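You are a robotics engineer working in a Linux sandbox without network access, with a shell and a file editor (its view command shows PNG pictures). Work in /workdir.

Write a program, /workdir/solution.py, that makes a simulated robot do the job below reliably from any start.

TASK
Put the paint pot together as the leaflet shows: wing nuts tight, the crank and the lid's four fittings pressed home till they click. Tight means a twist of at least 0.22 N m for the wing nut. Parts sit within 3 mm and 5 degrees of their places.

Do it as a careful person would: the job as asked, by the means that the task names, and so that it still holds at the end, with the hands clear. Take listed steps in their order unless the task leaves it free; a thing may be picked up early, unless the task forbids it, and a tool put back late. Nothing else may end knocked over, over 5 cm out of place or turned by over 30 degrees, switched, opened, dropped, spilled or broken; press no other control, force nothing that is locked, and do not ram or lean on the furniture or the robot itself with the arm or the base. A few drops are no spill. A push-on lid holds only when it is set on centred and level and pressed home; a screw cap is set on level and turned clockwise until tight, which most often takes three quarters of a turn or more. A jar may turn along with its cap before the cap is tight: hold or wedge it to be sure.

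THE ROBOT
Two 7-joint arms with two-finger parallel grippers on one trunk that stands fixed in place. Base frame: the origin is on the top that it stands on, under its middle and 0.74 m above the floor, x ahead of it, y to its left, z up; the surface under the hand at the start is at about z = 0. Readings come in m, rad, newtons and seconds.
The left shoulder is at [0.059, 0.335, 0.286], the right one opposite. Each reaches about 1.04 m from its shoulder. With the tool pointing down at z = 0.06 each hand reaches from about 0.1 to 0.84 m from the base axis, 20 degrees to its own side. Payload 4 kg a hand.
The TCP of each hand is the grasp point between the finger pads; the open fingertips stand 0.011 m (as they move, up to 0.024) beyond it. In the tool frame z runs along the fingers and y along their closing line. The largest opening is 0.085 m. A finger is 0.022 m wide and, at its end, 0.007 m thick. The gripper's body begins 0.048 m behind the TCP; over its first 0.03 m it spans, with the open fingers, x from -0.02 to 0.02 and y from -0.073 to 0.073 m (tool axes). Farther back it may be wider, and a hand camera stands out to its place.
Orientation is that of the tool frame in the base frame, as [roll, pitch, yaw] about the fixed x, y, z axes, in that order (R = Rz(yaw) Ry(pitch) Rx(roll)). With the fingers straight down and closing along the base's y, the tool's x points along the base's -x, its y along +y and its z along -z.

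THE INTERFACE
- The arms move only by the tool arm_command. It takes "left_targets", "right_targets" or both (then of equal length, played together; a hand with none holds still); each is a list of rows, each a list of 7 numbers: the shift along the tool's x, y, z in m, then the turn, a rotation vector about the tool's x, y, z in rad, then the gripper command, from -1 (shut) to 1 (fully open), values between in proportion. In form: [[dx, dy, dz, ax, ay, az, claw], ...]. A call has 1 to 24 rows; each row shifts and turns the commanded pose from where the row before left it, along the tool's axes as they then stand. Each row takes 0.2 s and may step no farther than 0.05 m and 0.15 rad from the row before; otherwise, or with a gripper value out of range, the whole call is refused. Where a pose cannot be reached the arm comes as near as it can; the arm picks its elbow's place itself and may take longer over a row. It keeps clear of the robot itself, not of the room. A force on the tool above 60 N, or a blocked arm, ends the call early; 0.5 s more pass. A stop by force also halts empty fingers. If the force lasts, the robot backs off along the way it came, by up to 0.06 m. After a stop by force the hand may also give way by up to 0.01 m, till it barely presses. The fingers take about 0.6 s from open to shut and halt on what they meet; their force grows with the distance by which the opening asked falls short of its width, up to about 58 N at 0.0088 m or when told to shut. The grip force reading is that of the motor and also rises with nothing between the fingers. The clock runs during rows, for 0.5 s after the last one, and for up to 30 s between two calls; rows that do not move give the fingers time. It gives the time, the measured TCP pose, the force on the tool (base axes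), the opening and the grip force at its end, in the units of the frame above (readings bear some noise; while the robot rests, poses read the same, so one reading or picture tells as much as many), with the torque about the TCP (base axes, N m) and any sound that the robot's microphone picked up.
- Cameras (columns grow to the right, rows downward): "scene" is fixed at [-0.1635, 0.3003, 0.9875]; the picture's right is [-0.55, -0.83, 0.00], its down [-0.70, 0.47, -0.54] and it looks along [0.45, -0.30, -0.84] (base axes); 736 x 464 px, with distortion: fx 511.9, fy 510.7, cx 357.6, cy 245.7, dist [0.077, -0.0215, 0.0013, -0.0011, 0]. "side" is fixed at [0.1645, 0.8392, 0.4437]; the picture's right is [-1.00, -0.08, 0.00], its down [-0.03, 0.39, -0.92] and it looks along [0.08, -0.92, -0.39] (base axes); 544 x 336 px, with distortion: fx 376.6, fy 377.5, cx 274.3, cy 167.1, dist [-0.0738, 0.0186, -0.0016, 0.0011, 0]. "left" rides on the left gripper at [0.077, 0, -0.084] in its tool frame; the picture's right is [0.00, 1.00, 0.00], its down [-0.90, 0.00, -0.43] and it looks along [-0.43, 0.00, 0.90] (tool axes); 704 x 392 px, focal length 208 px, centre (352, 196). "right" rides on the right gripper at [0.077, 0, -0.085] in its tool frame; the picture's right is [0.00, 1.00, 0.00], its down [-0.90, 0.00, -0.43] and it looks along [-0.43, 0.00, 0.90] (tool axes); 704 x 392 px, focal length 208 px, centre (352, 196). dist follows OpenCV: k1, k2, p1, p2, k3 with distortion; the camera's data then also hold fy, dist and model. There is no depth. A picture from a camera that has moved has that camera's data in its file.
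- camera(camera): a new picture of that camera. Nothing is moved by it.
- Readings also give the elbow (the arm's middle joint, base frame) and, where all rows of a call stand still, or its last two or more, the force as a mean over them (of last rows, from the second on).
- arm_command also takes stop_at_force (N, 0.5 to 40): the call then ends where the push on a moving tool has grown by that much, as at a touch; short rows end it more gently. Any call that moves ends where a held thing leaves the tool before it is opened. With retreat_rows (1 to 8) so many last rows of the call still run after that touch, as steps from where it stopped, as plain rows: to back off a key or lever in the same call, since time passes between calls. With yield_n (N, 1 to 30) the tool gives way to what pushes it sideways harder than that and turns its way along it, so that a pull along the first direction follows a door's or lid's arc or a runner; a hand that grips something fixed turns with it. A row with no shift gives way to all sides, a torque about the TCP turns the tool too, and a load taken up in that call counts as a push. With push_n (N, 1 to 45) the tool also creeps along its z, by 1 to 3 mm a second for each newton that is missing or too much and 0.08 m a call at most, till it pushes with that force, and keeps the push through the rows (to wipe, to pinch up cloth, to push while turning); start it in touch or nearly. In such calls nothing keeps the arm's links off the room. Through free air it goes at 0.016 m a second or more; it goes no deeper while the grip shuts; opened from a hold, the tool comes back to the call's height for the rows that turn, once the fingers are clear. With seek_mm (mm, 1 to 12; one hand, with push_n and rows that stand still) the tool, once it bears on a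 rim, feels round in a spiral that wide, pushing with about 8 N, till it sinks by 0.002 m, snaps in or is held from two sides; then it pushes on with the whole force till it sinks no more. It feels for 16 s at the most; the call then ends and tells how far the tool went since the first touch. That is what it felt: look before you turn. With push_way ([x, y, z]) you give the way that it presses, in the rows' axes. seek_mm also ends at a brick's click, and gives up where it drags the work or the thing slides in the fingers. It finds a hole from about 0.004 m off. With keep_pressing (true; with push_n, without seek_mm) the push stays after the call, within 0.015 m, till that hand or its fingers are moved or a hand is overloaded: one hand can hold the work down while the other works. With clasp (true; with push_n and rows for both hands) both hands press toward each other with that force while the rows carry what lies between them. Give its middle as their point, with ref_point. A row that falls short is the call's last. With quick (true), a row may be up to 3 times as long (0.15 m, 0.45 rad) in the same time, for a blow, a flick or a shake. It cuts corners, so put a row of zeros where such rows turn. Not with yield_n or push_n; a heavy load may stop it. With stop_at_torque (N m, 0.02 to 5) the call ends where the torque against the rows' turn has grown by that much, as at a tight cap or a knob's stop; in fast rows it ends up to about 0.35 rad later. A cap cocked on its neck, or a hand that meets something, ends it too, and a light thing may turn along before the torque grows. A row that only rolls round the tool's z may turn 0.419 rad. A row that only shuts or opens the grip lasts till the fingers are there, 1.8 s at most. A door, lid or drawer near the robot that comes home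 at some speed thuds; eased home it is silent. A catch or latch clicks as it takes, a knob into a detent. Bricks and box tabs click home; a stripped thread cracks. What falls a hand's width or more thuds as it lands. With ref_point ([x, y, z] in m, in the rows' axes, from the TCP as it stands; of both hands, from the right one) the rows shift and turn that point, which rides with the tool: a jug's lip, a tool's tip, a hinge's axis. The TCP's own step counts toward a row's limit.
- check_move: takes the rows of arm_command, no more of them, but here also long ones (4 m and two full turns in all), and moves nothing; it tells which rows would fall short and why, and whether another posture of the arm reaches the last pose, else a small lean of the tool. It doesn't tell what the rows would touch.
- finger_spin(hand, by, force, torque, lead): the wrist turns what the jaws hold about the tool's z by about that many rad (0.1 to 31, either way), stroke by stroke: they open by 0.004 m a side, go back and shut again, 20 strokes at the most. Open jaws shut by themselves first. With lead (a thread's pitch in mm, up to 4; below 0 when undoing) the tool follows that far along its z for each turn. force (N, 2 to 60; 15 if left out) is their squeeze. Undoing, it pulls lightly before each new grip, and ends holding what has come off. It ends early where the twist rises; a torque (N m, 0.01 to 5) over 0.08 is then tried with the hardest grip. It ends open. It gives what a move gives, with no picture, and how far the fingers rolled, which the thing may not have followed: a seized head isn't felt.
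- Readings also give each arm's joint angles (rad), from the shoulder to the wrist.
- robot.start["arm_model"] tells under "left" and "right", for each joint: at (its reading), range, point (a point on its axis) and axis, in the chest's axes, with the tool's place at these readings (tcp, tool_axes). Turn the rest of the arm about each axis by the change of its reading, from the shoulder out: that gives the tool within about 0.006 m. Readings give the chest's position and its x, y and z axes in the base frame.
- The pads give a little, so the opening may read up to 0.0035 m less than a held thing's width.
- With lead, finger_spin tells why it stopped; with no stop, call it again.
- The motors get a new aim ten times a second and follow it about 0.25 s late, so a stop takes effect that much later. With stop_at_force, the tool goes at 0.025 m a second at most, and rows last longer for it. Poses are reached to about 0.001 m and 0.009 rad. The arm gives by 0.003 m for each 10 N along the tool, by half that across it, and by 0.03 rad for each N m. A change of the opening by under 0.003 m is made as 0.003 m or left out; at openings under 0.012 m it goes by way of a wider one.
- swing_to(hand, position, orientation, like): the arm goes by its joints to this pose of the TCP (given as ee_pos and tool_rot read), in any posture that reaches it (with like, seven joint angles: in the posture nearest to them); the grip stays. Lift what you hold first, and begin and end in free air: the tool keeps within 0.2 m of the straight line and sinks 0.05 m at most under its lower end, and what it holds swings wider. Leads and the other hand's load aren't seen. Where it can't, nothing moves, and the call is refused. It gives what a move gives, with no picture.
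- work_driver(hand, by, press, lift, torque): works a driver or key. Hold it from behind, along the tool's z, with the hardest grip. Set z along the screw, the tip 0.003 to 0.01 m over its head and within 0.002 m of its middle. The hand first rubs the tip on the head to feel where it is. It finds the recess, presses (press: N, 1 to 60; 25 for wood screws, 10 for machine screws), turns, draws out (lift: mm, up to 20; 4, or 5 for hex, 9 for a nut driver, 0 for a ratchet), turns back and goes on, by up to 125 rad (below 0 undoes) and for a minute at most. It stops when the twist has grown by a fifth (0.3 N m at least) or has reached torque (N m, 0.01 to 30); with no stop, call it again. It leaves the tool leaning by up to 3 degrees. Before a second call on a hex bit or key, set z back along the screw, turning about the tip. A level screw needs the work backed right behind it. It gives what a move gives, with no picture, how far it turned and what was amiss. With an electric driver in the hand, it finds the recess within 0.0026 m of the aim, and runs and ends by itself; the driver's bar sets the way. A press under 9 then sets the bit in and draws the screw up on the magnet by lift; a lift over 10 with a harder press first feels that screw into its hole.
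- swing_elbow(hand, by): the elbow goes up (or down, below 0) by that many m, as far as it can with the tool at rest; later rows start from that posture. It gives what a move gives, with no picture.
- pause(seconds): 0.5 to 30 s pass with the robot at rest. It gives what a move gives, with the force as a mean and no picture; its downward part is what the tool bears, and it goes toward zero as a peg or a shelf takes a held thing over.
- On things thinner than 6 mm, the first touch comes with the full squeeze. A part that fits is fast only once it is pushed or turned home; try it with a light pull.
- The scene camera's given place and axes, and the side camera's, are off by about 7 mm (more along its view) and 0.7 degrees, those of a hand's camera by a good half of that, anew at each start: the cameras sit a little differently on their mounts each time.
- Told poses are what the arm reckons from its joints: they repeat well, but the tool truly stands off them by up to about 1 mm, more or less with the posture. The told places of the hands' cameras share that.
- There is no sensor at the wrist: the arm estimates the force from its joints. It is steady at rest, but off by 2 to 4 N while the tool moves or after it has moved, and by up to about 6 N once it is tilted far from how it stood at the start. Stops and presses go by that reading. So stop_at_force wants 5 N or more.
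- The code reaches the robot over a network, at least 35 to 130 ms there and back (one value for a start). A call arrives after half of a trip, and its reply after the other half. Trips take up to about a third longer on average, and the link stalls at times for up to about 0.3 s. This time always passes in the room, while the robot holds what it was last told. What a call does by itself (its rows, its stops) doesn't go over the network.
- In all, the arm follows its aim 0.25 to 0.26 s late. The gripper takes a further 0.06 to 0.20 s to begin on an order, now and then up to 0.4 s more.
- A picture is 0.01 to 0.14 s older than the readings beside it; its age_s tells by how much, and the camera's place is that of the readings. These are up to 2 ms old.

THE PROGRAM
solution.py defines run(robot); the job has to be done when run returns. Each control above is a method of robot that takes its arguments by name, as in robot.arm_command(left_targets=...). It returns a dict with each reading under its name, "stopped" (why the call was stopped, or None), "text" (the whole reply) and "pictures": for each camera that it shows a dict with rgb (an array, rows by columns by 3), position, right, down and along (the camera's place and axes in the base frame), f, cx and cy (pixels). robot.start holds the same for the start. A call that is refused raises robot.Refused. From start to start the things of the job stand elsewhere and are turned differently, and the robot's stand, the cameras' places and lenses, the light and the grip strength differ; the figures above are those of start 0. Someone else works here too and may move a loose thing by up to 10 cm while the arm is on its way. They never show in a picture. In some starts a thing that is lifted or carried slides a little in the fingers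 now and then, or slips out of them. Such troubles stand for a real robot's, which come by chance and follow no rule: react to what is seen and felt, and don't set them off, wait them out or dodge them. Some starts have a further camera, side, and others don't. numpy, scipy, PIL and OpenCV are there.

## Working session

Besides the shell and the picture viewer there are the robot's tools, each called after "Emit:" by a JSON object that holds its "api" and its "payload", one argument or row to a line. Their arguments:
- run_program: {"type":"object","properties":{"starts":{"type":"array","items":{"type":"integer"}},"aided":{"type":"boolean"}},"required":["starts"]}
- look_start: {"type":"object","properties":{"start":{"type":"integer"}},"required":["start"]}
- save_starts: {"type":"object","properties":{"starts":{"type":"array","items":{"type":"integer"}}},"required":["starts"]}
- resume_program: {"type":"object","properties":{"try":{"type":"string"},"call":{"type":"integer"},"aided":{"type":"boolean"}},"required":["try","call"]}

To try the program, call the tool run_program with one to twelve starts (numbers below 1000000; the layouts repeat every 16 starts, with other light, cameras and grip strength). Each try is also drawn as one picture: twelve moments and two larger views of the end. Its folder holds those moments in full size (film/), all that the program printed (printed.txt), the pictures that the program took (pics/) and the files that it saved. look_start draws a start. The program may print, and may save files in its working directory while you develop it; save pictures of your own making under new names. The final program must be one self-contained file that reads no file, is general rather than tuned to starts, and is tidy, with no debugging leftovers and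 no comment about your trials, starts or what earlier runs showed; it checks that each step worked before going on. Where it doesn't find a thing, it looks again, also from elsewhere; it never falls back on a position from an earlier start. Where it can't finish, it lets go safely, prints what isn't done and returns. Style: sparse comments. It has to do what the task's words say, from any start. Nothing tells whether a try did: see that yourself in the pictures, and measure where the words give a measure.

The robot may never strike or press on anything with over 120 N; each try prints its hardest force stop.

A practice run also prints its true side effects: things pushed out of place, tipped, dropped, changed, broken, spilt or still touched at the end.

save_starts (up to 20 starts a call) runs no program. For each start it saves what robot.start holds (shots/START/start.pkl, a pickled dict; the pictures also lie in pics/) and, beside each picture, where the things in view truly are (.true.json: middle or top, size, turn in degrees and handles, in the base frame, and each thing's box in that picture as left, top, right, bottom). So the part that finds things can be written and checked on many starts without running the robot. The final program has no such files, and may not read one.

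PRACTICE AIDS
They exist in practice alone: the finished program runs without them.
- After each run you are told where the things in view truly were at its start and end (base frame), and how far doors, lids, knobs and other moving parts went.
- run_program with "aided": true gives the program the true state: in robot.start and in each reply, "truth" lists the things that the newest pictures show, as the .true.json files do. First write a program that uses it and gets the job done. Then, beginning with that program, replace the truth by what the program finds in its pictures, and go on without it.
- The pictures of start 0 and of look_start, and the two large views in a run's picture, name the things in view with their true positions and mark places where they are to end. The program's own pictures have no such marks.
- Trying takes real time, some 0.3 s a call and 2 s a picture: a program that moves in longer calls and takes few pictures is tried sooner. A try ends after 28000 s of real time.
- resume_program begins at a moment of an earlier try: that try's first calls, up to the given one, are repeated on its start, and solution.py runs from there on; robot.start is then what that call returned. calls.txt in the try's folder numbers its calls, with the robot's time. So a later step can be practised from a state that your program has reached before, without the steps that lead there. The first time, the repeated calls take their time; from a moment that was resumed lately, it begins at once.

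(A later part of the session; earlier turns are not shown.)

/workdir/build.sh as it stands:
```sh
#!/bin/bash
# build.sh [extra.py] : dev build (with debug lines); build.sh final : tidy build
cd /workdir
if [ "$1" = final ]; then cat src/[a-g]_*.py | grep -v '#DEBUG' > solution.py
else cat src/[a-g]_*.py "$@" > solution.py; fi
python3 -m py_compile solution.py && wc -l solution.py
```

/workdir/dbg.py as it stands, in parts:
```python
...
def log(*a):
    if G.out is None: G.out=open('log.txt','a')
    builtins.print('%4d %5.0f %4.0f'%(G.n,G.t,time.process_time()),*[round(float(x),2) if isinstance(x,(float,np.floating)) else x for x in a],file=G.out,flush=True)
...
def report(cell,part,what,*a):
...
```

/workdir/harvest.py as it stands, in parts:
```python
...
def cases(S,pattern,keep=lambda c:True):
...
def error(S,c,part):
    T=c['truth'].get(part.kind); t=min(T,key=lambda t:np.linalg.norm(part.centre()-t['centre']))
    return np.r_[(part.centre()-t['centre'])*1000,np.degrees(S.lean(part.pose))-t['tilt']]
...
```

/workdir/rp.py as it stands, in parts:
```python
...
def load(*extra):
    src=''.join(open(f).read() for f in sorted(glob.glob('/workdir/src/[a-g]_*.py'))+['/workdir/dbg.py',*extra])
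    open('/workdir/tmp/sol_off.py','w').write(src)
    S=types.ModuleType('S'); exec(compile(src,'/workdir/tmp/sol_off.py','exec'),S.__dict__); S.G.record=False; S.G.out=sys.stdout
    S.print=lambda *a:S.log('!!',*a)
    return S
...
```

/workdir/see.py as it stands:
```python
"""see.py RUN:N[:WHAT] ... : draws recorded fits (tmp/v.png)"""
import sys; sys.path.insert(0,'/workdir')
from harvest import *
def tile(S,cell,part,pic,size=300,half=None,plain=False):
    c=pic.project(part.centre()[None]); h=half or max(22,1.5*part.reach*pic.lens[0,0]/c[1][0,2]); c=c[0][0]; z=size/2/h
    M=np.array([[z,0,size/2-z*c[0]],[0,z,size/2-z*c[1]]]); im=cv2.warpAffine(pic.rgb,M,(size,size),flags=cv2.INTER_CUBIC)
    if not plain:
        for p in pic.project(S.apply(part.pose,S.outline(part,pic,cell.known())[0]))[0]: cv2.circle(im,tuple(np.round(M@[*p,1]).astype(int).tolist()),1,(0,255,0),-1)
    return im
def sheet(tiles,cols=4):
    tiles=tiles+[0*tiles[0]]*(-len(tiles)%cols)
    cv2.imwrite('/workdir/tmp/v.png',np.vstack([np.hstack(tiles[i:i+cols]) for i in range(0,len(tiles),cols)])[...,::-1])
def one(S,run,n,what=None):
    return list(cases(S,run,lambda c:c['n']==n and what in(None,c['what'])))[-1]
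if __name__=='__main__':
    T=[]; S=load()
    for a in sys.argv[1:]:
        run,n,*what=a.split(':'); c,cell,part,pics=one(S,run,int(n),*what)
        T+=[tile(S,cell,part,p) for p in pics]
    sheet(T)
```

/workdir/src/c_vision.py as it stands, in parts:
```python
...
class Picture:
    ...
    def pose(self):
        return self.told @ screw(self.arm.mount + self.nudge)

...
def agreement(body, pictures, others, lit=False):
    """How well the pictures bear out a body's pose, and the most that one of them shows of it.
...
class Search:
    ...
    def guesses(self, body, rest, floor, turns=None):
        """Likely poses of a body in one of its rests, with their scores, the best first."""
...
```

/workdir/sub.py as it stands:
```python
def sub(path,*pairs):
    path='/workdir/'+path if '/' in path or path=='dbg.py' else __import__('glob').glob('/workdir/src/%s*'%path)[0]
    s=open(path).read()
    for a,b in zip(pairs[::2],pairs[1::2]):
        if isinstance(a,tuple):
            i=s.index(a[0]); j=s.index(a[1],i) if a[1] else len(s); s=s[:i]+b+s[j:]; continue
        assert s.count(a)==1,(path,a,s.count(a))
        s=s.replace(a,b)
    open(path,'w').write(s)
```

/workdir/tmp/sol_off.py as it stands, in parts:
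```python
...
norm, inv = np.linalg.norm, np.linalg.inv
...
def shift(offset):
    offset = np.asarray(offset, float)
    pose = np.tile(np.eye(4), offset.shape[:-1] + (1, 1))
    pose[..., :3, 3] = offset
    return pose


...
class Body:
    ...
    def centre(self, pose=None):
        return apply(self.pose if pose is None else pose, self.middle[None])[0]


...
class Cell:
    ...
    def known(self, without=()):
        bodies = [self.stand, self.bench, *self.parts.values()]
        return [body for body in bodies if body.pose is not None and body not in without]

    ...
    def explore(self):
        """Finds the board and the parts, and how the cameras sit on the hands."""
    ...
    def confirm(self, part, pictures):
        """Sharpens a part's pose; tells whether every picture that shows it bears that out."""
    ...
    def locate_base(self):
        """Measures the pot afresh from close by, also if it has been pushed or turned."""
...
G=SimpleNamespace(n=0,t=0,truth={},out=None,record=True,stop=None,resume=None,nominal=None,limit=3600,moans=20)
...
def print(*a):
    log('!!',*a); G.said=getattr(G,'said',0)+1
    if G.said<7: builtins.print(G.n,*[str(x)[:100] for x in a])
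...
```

```bash
cd /workdir && cat > tmp/e4.py <<'EOF'
import sys; sys.path.insert(0,'/workdir')
from sub import sub
sub('c_vision','''    blobs = search.guesses(part, 1, floor)[:2] if part.kind == "liner" and rest == 0 else []
    return [(score, shift([*part.centre(pose)[:2], floor])) for score, pose in blobs] + search.guesses(part, rest, floor)
''','''    blobs = search.guesses(part, 1, floor)[:2] if part.kind == "liner" and rest == 0 else []
    standing = [(score, shift([*part.centre(pose)[:2], floor])) for score, pose in blobs]
    return standing + search.guesses(part, rest, floor)
''')
EOF
python3 tmp/e4.py; cat harvest.py; cat > tmp/pol.py <<'EOF'
import sys; sys.path.insert(0,'/workdir')
from see import *
import io,time
S=load(); S.G.out=io.StringIO()
pat,kinds=sys.argv[1],sys.argv[2].split(',')
for run in sorted(glob.glob('/workdir/runs/'+pat)):
  for c,cell,part,pics in cases(S,os.path.basename(run),lambda c:c['what']=='confirm' and c['name'].split()[0] in kinds):
    if not c['truth'].get(part.kind): continue
    e0=error(S,c,part); m0=S.agreement(part,pics,cell.known())[0]; t=time.time(); ax=part.pose[:3,2].copy()
    S.G.out=io.StringIO()
    ok=cell.confirm(part,pics); e=error(S,c,part)
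    ends=[l.split('ends')[1].strip() for l in S.G.out.getvalue().split('\n') if 'ends' in l]
    print(run[-11:],c['n'],part.name,'%.2f->%.2f'%(m0,S.agreement(part,pics,cell.known())[0]),ok,'err %.1f->%.1f'%(np.linalg.norm(e0[:3]),np.linalg.norm(e[:3])),'FLIP' if ax@part.pose[:3,2]<0 else '',ends or '','%.0fs'%(time.time()-t),flush=True)
EOF
(timeout 570 python3 tmp/pol.py '03[45]_*' coupler > tmp/o1 2>&1 &
timeout 570 python3 tmp/pol.py '03[45]_*' stirrer > tmp/o2 2>&1; wait); cat tmp/o1 tmp/o2
```

```text
"""harvest.py RUN...: replays runs with their own program and saves vision cases (RUN/cases.pk); cases(S,glob) loads them"""
import sys,inspect,io; sys.path.insert(0,'/workdir')
from rp import *
def harvest(run):
    S=types.ModuleType('S'); exec(compile(open(full(run)+'/solution.py').read(),'old','exec'),S.__dict__); S.G.record=False; S.print=lambda *a:0
    S.G.out=io.StringIO(); S.G.stop=None; out=[]; nominal={}; seen=set()
    op=S.Arm.picture
    def picture(arm):
        p=op(arm); p.n=S.G.n; return p
    S.Arm.picture=picture
    oc=S.close_on
    def close_on(arm,part,move): nominal[part.name]=S.inv(move.grasp); return oc(arm,part,move)
    S.close_on=close_on
    def rep(cell,part,w,*a):
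        if w not in('held','confirm','sits','hover','wings') or part.pose is None: return
        f=inspect.currentframe().f_back
        while not({'pictures','picture'}&set(f.f_locals)): f=f.f_back
        L=f.f_locals; P=L.get('pictures') or [L['picture']]
        out.append(dict(run=full(run),n=S.G.n,what=w,name=part.name,dump=pickle.loads(pickle.dumps(S.dump(cell))),state={k:v for k,v in cell.state.items() if k not in('pictures','truth')},
            pics=[(p.arm.name,p.n,p.spheres) for p in P],truth=S.G.truth.copy(),nominal=nominal.get(part.name)))
    S.report=rep
    cell=S.Cell(S.Proxy(Replay(run,0 if not S.G.resume else replies(run)[1][0]-1)))
    if S.G.resume: S.restore(cell,pickle.loads(base64.b64decode(S.G.resume)))
    try: S.work(cell)
    except End as e: print(run,e)
    except Exception as e: print(run,repr(e))
    pickle.dump(out,open(full(run)+'/cases.pk','wb')); print(run,len(out))
def cases(S,pattern,keep=lambda c:True):
    for f in sorted(glob.glob('/workdir/runs/%s/cases.pk'%pattern)):
        R=None
        L=stream(f)
        for c in L[0] if isinstance(L[0],list) else L:
            c['run']=os.path.dirname(f)
            if not keep(c): continue
            R=R or {n:r for n,nm,_,r in replies(c['run']) if nm=='camera'}
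            cell=S.Cell(types.SimpleNamespace(start=c['state'])); S.restore(cell,c['dump']); S.G.truth=c['truth']; S.G.n=c['n']
            P=[]
            for h,n,sp in c['pics']:
                p=S.Picture(cell.arms[h=='right'],dict(R[n]['pictures'][h],rgb=rgb(c['run'],n)),sp); p.spheres=sp; P.append(p)
            yield c,cell,cell.parts[c['name']],P
def error(S,c,part):
    T=c['truth'].get(part.kind); t=min(T,key=lambda t:np.linalg.norm(part.centre()-t['centre']))
    return np.r_[(part.centre()-t['centre'])*1000,np.degrees(S.lean(part.pose))-t['tilt']]
if __name__=='__main__':
    for r in sys.argv[1:]: harvest(r)
034_start48 685 coupler 0.83->0.84 True err 0.7->0.7  ['9.27 12.11 12', '7.46 11.09 18'] 0s
034_start49 752 coupler 0.74->0.73 True err 0.2->0.2  ['8.44 10.52 7', '10.29 10.79 12'] 0s
034_start49 773 coupler 0.70->0.73 True err 0.7->0.7  ['8.98 11.15 18', '6.89 11.28 6'] 0s
034_start52 721 coupler 0.85->0.87 True err 1.0->1.0  ['9.77 11.21 19', '9.74 11.06 13'] 0s
034_start54 681 coupler 0.07->0.07 False err 85.4->85.5  ['None None 18', 'None None 18'] 2s
034_start54 681 coupler 0.81->0.81 True err 1.5->1.4  ['9.45 11.98 8', '6.99 11.4 1'] 0s
034_start54 703 coupler 0.71->0.73 True err 0.5->0.5  ['9.1 9.3 15', '11.2 10.36 8'] 0s
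034_start54 725 coupler 0.74->0.74 True err 0.6->0.6  ['10.01 11.06 18', '9.17 6.08 6'] 0s
034_start55 816 coupler 0.79->0.80 True err 1.1->1.1  ['9.53 10.23 17', '9.17 11.46 8'] 0s
034_start56 713 coupler 0.67->0.73 True err 1.1->1.1  ['8.31 9.47 18', '9.03 11.75 5'] 1s
034_start56 735 coupler 0.69->0.69 True err 0.4->0.4  ['9.26 11.21 14', '6.43 11.43 6'] 1s
034_start58 715 coupler 0.85->0.86 True err 0.6->0.6  ['9.66 11.65 18', '8.89 11.48 7'] 0s
034_start58 737 coupler 0.83->0.82 True err 1.3->1.3  ['10.04 11.91 18', '9.69 11.44 2'] 0s
034_start60 787 coupler 0.69->0.74 True err 1.2->1.3  ['9.49 10.39 19', '9.92 10.91 13'] 0s
034_start61 677 coupler 0.72->0.75 True err 0.6->0.7  ['9.15 11.2 16', '8.61 11.24 12'] 0s
034_start62 706 coupler 0.77->0.77 True err 1.0->1.0  ['10.99 12.1 13', '11.51 11.56 16'] 0s
034_start62 737 coupler 0.71->0.74 True err 0.3->0.5 FLIP ['10.38 9.07 19', '11.36 10.08 12'] 0s
034_start62 762 coupler 0.77->0.78 True err 0.5->0.5  ['10.08 10.86 18', '9.84 5.54 6'] 0s
034_start63 685 coupler 0.79->0.81 True err 0.4->0.4  ['10.13 12.22 18', '8.97 11.59 5'] 0s
035_start50 631 coupler 0.77->0.83 True err 1.2->1.2  ['9.42 11.58 4', '9.41 11.24 14'] 0s
035_start50 658 coupler 0.69->0.71 True err 0.8->0.8  ['10.05 11.59 18', '6.93 6.93 12'] 0s
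035_start51 1018 coupler 0.69->0.85 True err 1.5->1.5  ['9.48 10.77 13', '9.43 11.16 17'] 0s
035_start51 1040 coupler 0.63->0.73 True err 1.2->1.2  ['7.82 11.74 12', '7.03 8.66 17'] 0s
035_start51 1056 coupler 0.68->0.75 True err 1.2->1.2  ['9.73 11.7 18', '6.01 9.1 12'] 0s
035_start53 695 coupler 0.73->0.74 True err 1.2->1.2  ['9.16 11.56 18', '9.53 11.69 16'] 1s
035_start57 759 coupler 0.85->0.87 True err 1.0->1.0  ['9.94 11.35 18', '9.11 11.23 13'] 0s
035_start59 706 coupler 0.74->0.76 True err 1.4->1.4  ['9.02 11.47 19', '8.9 11.81 17'] 0s
035_start59 730 coupler 0.79->0.81 True err 0.3->0.3  ['8.46 10.58 18', '9.89 11.56 18'] 0s
035_start62 673 coupler 0.73->0.66 True err 1.0->0.9 FLIP ['11.39 10.9 18', '10.42 12.74 5'] 0s
035_start62 697 coupler 0.72->0.72 True err 0.3->0.6 FLIP ['10.72 9.2 18', '11.38 10.13 13'] 0s
035_start62 774 coupler 0.77->0.77 True err 1.0->1.0  ['9.52 11.65 12', '9.69 11.46 7'] 0s
035_start62 811 coupler 0.77->0.74 True err 0.4->0.5 FLIP ['11.04 10.11 17', '10.6 9.87 16'] 0s
035_start62 897 coupler 0.71->0.71 True err 0.7->0.6  ['9.79 10.78 17', '9.61 11.22 10'] 0s
035_start64 851 coupler 0.79->0.81 True err 0.8->0.8  ['8.0 13.07 18', '9.05 11.75 6'] 0s
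035_start65 681 coupler 0.73->0.85 True err 0.3->0.2 FLIP ['11.48 10.72 15', '11.08 9.79 7'] 0s
035_start65 762 coupler 0.81->0.80 True err 0.8->0.8  ['10.39 11.93 17', '8.24 11.31 1'] 0s
035_start65 784 coupler 0.70->0.69 True err 0.3->0.2  ['8.7 11.08 18', '6.64 11.21 5'] 0s
035_start68 902 coupler 0.78->0.80 True err 1.7->1.7  ['8.51 11.0 15', '9.79 10.98 14'] 0s
035_start70 682 coupler 0.83->0.83 True err 1.9->1.8  ['8.74 11.66 16', '8.94 11.67 13'] 0s
035_start72 1017 coupler 0.68->0.77 True err 0.7->0.8  ['7.87 9.36 17', '9.14 11.51 3'] 0s
035_start77 795 coupler 0.65->0.74 True err 1.2->1.1  ['8.96 11.07 13', '9.94 11.43 18'] 0s
034_start48 99 stirrer 0.82->0.82 True err 0.7->0.7   1s
034_start49 164 stirrer 0.65->0.65 True err 0.1->0.2   3s
034_start50 105 stirrer 0.71->0.73 True err 0.4->0.4   1s
034_start52 101 stirrer 0.73->0.75 True err 0.5->0.5   1s
034_start54 103 stirrer 0.73->0.73 True err 0.3->0.2   1s
034_start55 103 stirrer 0.76->0.76 True err 1.1->1.2   1s
034_start56 102 stirrer 0.67->0.68 True err 1.4->1.5   1s
034_start58 95 stirrer 0.70->0.70 True err 0.6->0.6   1s
034_start60 91 stirrer 0.67->0.67 True err 0.9->0.9   1s
034_start61 102 stirrer 0.69->0.72 True err 0.9->0.8   1s
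034_start62 91 stirrer 0.69->0.71 True err 0.6->0.6   1s
034_start63 95 stirrer 0.71->0.73 True err 0.5->0.5   1s
035_start50 105 stirrer 0.72->0.84 True err 1.0->2.6   1s
035_start51 112 stirrer 0.74->0.76 True err 0.4->0.4   1s
035_start53 92 stirrer 0.77->0.79 True err 1.5->1.6   1s
035_start57 97 stirrer 0.49->0.55 True err 1.3->1.6   3s
035_start57 97 stirrer 0.46->0.55 True err 6.1->1.6   3s
035_start57 116 stirrer 0.46->0.54 True err 1.7->2.1   3s
035_start57 144 stirrer 0.49->0.50 True err 1.4->1.4   3s
035_start57 173 stirrer 0.74->0.84 True err 0.6->0.8   1s
035_start59 93 stirrer 0.71->0.72 True err 0.7->0.7   1s
035_start59 127 stirrer 0.71->0.72 True err 1.4->1.4   1s
035_start62 102 stirrer 0.73->0.73 True err 0.5->0.5   1s
035_start64 100 stirrer 0.71->0.72 True err 1.1->1.1   1s
035_start65 115 stirrer 0.72->0.73 True err 0.1->0.1   1s
035_start68 98 stirrer 0.74->0.77 True err 0.2->0.2   1s
035_start68 131 stirrer 0.38->0.44 False err 9.9->10.6   3s
035_start68 131 stirrer 0.39->0.41 False err 18.9->18.9   3s
035_start68 155 stirrer 0.43->0.52 True err 10.2->11.4   3s
035_start68 181 stirrer 0.40->0.40 False err 280.7->280.4   2s
035_start68 181 stirrer 0.40->0.40 False err 280.7->280.4   2s
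035_start68 214 stirrer 0.36->0.41 False err 18.7->18.4   3s
035_start68 214 stirrer 0.37->0.41 False err 18.5->18.5   3s
035_start68 229 stirrer 0.48->0.52 False err 180.7->182.7   2s
035_start68 229 stirrer 0.48->0.47 False err 180.7->178.7   2s
035_start68 244 stirrer 0.63->0.65 True err 2.6->3.7   3s
035_start68 270 stirrer 0.68->0.69 True err 0.5->0.6   1s
035_start70 97 stirrer 0.72->0.73 True err 0.6->0.5   1s
035_start72 103 stirrer 0.65->0.65 True err 1.0->1.0   1s
035_start77 102 stirrer 0.71->0.72 True err 0.2->0.1   1s
```

```bash
cd /workdir && cp -r src bak/src_ctx10a && cat > tmp/exp_bench.py <<'EOF'

G.limit=900
def experiment(cell):
    cell.explore()
    log('true bench', cell.bench.pose[:3,3])
    move=shift([0.03,-0.035,0])
    for body in cell.known([cell.stand]): body.pose=move@body.pose
    for part in cell.parts.values():
        if part.home is not None: part.home=move@part.home
    cell.locate_base()
    log('now bench', cell.bench.pose[:3,3])
    for part in cell.parts.values(): report(cell,part,'after')
EOF
./build.sh dbg.py tmp/exp_bench.py
```

```text
2337 solution.py
```

Emit:
{"api": "run_program", "payload": {
  "starts": [51,65],
  "aided": true
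}}

```text
start 51: the program ran to its end; ended at 198 s after 73 calls; force stops 0; side effects: none; picture: runs/036_start51/film.png
truly, at the start (base frame, m): pot liner middle [0.351, -0.322, 0.061], turned -5.0 degrees; paint stirrer middle [0.161, -0.118, 0.089], turned 73.0 degrees; lid gasket middle [0.25, -0.475, 0.025], turned -90.0 degrees; pot lid middle [0.38, 0.085, 0.04], turned -90.0 degrees; nylon washer middle [0.195, 0.005, 0.023], turned -90.0 degrees; nylon washer middle [0.195, 0.06, 0.023], turned -90.0 degrees; nylon washer middle [0.195, 0.115, 0.023], turned -90.0 degrees; wing nut middle [0.133, -0.227, 0.007], turned -121.0 degrees; wing nut middle [0.295, 0.316, 0.02], turned -19.0 degrees; wing nut middle [0.11, -0.039, 0.008], turned -29.0 degrees; pressure gauge middle [0.195, 0.246, 0.032], turned -66.0 degrees; relief valve middle [0.266, 0.024, 0.02], turned -114.0 degrees; air coupler middle [0.41, 0.298, 0.021], turned -168.0 degrees; pickup tube middle [0.405, -0.485, 0.072], turned -90.0 degrees; stirrer crank middle [0.449, 0.21, 0.021], turned -149.0 degrees; leaflet middle [0.602, -0.145, 0.145], turned -90.0 degrees
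truly, at the end (base frame, m): pot liner middle [0.351, -0.322, 0.061], turned -5.0 degrees; paint stirrer middle [0.161, -0.118, 0.089], turned 73.0 degrees; lid gasket middle [0.25, -0.475, 0.025], turned -90.0 degrees; pot lid middle [0.38, 0.085, 0.04], turned -90.0 degrees; nylon washer middle [0.195, 0.005, 0.023], turned -90.0 degrees; nylon washer middle [0.195, 0.06, 0.023], turned -90.0 degrees; nylon washer middle [0.195, 0.115, 0.023], turned -90.0 degrees; wing nut middle [0.133, -0.227, 0.007], turned -121.0 degrees; wing nut middle [0.295, 0.316, 0.02], turned -19.0 degrees; wing nut middle [0.11, -0.039, 0.008], turned -29.0 degrees; pressure gauge middle [0.195, 0.246, 0.032], turned -66.0 degrees; relief valve middle [0.266, 0.024, 0.02], turned -114.0 degrees; air coupler middle [0.41, 0.298, 0.021], turned -168.0 degrees; pickup tube middle [0.405, -0.485, 0.072], turned -90.0 degrees; stirrer crank middle [0.449, 0.21, 0.021], turned -149.0 degrees; paint pot middle [0.32, -0.145, 0.078], turned -90.0 degrees
steps done 0 t 197.6 cpu 66

start 65: the program ran to its end; ended at 243 s after 96 calls; force stops 0; side effects: none; picture: runs/036_start65/film.png
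truly, at the start (base frame, m): pot liner middle [0.472, -0.363, 0.061], turned 71.0 degrees; paint stirrer middle [0.495, -0.576, 0.089], turned 143.0 degrees; lid gasket middle [0.3, -0.475, 0.025], turned -90.0 degrees; pot lid middle [0.43, 0.085, 0.04], turned -90.0 degrees; nylon washer middle [0.245, 0.005, 0.023], turned -90.0 degrees; nylon washer middle [0.245, 0.06, 0.023], turned -90.0 degrees; nylon washer middle [0.245, 0.115, 0.023], turned -90.0 degrees; wing nut middle [0.232, -0.181, 0.02], turned -147.0 degrees; wing nut middle [0.231, 0.299, 0.02], turned -67.0 degrees; wing nut middle [0.183, 0.187, 0.008], turned -56.0 degrees; pressure gauge middle [0.423, 0.301, 0.032], turned -148.0 degrees; relief valve middle [0.425, 0.202, 0.02], turned -45.0 degrees; air coupler middle [0.327, 0.29, 0.021], turned 150.0 degrees; pickup tube middle [0.455, -0.485, 0.072], turned -90.0 degrees; stirrer crank middle [0.294, 0.239, 0.021], turned 103.0 degrees; paint pot middle [0.37, -0.145, 0.078], turned -90.0 degrees
truly, at the end (base frame, m): pot liner middle [0.472, -0.363, 0.061], turned 71.0 degrees; paint stirrer middle [0.495, -0.576, 0.089], turned 143.0 degrees; lid gasket middle [0.3, -0.475, 0.025], turned -90.0 degrees; pot lid middle [0.43, 0.085, 0.04], turned -90.0 degrees; nylon washer middle [0.245, 0.005, 0.023], turned -90.0 degrees; nylon washer middle [0.245, 0.06, 0.023], turned -90.0 degrees; nylon washer middle [0.245, 0.115, 0.023], turned -90.0 degrees; wing nut middle [0.232, -0.181, 0.02], turned -147.0 degrees; wing nut middle [0.231, 0.299, 0.02], turned -67.0 degrees; wing nut middle [0.183, 0.187, 0.008], turned -56.0 degrees; pressure gauge middle [0.423, 0.301, 0.032], turned -148.0 degrees; relief valve middle [0.425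, 0.202, 0.02], turned -45.0 degrees; air coupler middle [0.327, 0.29, 0.021], turned 150.0 degrees; pickup tube middle [0.455, -0.485, 0.072], turned -90.0 degrees; stirrer crank middle [0.294, 0.239, 0.021], turned 103.0 degrees; paint pot middle [0.37, -0.145, 0.078], turned -90.0 degrees
steps done 0 t 243.2 cpu 85
```

```bash
cd /workdir; for r in 036_start51 036_start65; do grep -E "bench|relocate|after|!!|base|sorted (stirrer|liner|tube)" runs/$r/log.txt | cut -c1-170; done
```

```text
  20    54    2 bench [ 0.3198 -0.1482  0.    ] 0.41
  20    54    6 sorted liner [ 0.351 -0.323  0.062] 0.71 err [-0.2 -1.4  0.8] tilt 0/0
  20    54   21 sorted stirrer [ 0.16  -0.119  0.09 ] 0.74 err [-0.5 -1.5  1. ] tilt 0/0
  20    54   21 sorted tube [ 0.405 -0.487  0.073] 0.81 err [-0.1 -1.8  1. ] tilt 0/0
  46   137   28 true bench [ 0.3191 -0.1453  0.    ]
  52   151   29 relocate pot [ 0.349 -0.181  0.079] 0.18 -16.46 err [ 28.6 -36.2   0.6] tilt 0/0
  52   151   30 relocate pot [ 0.319 -0.145  0.079] 0.67 0.04 err [-1.  -0.3  1.2] tilt 0/0
  52   151   30 relocate pot [ 0.265 -0.261  0.078] 0.18 0.04 err [ -54.6 -116.3    0. ] tilt 0/0
  52   151   31 relocate pot [ 0.431 -0.059  0.078] 0.22 -23.96 err [111.1  86.1   0. ] tilt 0/0
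  52   151   31 base pot [ 0.319 -0.145  0.079] 0.66 err [-1.1 -0.3  0.9] tilt 0/0
  73   198   31 bench [(np.float64(0.13), array([ 0.349, -0.182])), (np.float64(0.54), array([ 0.319, -0.145]))]
  73   198   42 sorted liner [ 0.35  -0.322  0.061] 0.71 err [-0.7  0.   0.1] tilt 0/0
  73   198   66 sorted stirrer [ 0.16  -0.118  0.09 ] 0.73 err [-0.6 -0.5  1.2] tilt 0/0
  73   198   66 sorted tube [ 0.405 -0.485  0.073] 0.82 err [-0.5 -0.3  0.8] tilt 0/0
  73   198   66 now bench [ 0.3193 -0.1453  0.    ]
  73   198   66 after pot [ 0.319 -0.145  0.079] err [-1.1 -0.3  0.9] tilt 0/0
  73   198   66 after lid [0.379 0.085 0.041] err [-0.9 -0.   1. ] tilt 0/0
  73   198   66 after liner [ 0.35  -0.322  0.061] err [-0.7  0.   0.1] tilt 0/0
  73   198   66 after stirrer [ 0.16  -0.118  0.09 ] err [-0.6 -0.5  1.2] tilt 0/0
  73   198   66 after gasket [ 0.25  -0.475  0.026] err [-0.1 -0.5  1.1] tilt 0/0
  73   198   66 after tube [ 0.405 -0.485  0.073] err [-0.5 -0.3  0.8] tilt 0/0
  73   198   66 after coupler [0.41  0.298 0.022] err [-0.4 -0.   1.1] tilt 88/90
  73   198   66 after valve [0.265 0.022 0.021] err [-1.  -1.5  1.1] tilt 82/86
  73   198   66 after gauge [0.194 0.246 0.033] err [-1.  -0.4  1.2] tilt 2/0
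  73   198   66 after crank [0.449 0.208 0.022] err [ 0.4 -1.5  1. ] tilt 96/90
  73   198   66 after washer 1 [0.194 0.06  0.024] err [-0.8 -0.4  1. ] tilt 6/0
  73   198   66 after nut 1 [ 0.109 -0.04   0.009] err [-1.3 -1.1  0.5] tilt 88/90
  73   198   66 after washer 2 [0.194 0.005 0.024] err [-0.6 -0.5  1. ] tilt 2/0
  73   198   66 after nut 2 [ 0.132 -0.228  0.008] err [-0.6 -1.2  0.8] tilt 114/115
  73   198   66 after washer 3 [0.194 0.114 0.025] err [-0.7 -0.6  1.6] tilt 5/0
  73   198   66 after nut 3 [0.294 0.315 0.021] err [-0.7 -0.7  0.9] tilt 92/90
  20    52    2 bench [ 0.3688 -0.1453  0.    ] 0.49
  20    52    8 sorted liner [ 0.471 -0.363  0.061] 0.65 err [-1.1  0.2 -0.4] tilt 0/0
  20    52   24 sorted stirrer None False 
  20    52   24 sorted tube [ 0.454 -0.486  0.072] 0.75 err [-0.9 -0.5 -0.4] tilt 1/0
  40   104   27 sorted liner [ 0.471 -0.363  0.061] 0.67 err [-1.2 -0.  -0.1] tilt 1/0
  40   104   42 sorted stirrer [ 0.494 -0.576  0.089] 0.65 err [-1.3  0.2  0.2] tilt 1/0
  40   104   42 sorted tube [ 0.454 -0.485  0.071] 0.79 err [-1.1 -0.4 -0.5] tilt 1/0
  70   185   48 true bench [ 0.3698 -0.1451  0.    ]
  77   197   49 relocate pot [ 0.398 -0.178  0.079] 0.18 -11.87 err [ 28.  -32.9   0.6] tilt 0/0
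  77   197   49 relocate pot [ 0.37  -0.145  0.078] 0.75 0.13 err [-0.   0.3  0.3] tilt 0/0
  77   197   49 relocate pot [ 0.276 -0.235  0.078] 0.2 1.63 err [-94.1 -90.1   0. ] tilt 0/0
  77   197   50 relocate pot [ 0.356 -0.006  0.078] 0.21 39.13 err [-13.8 138.7  -0.2] tilt 0/0
  77   197   50 base pot [ 0.37  -0.145  0.078] 0.75 err [-0.   0.3  0.3] tilt 0/0
  96   243   51 bench [(np.float64(0.14), array([ 0.4 , -0.18])), (np.float64(0.49), array([ 0.37 , -0.144]))]
  96   243   60 sorted liner [ 0.472 -0.363  0.061] 0.68 err [-0.1  0.4  0.3] tilt 1/0
  96   243   85 sorted stirrer [ 0.496 -0.576  0.089] 0.57 err [1.1 0.2 0.3] tilt 1/0
  96   243   85 sorted tube [ 0.455 -0.485  0.073] 0.74 err [0.4 0.  0.9] tilt 1/0
  96   243   85 now bench [ 0.3699 -0.1444  0.    ]
  96   243   85 after pot [ 0.37  -0.145  0.078] err [-0.   0.3  0.3] tilt 0/0
  96   243   85 after lid [0.429 0.086 0.041] err [-0.7  1.1  0.7] tilt 1/0
  96   243   85 after liner [ 0.472 -0.363  0.061] err [-0.1  0.4  0.3] tilt 1/0
  96   243   85 after stirrer [ 0.496 -0.576  0.089] err [1.1 0.2 0.3] tilt 1/0
  96   243   85 after gasket [ 0.301 -0.476  0.026] err [ 0.8 -0.5  1.1] tilt 1/0
  96   243   85 after tube [ 0.455 -0.485  0.073] err [0.4 0.  0.9] tilt 1/0
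  96   243   85 after coupler [0.326 0.29  0.021] err [-0.8  0.3 -0.2] tilt 93/90
  96   243   85 after valve [0.425 0.203 0.021] err [0.  1.2 0.6] tilt 86/86
  96   243   85 after gauge [0.423 0.302 0.032] err [ 0.1  0.8 -0.2] tilt 2/0
  96   243   85 after crank [0.293 0.24  0.021] err [-0.6  1.1  0.2] tilt 88/90
  96   243   85 after washer 1 [0.245 0.115 0.023] err [-0.4  0.5  0. ] tilt 5/0
  96   243   85 after nut 1 [0.183 0.187 0.008] err [-0.2  0.2 -0.5] tilt 89/90
  96   243   85 after washer 2 [0.245 0.005 0.023] err [-0.3  0.2 -0.3] tilt 3/0
  96   243   85 after nut 2 [ 0.231 -0.182  0.02 ] err [-0.7 -0.6 -0.3] tilt 90/90
  96   243   85 after washer 3 [0.245 0.06  0.023] err [-0.4  0.3 -0.3] tilt 3/0
  96   243   85 after nut 3 [0.23  0.3   0.019] err [-0.6  0.8 -0.8] tilt 87/90
```

```bash
cd /workdir && cat tmp/opt.py && ./build.sh dbg.py tmp/opt.py
df -h /workdir | tail -1; du -sh runs
```

```text
G.stop=None; G.limit=4200; G.moans=30
2326 solution.py
/dev/vda        252G  8.6G   73G  11% /
6.8G	runs
```

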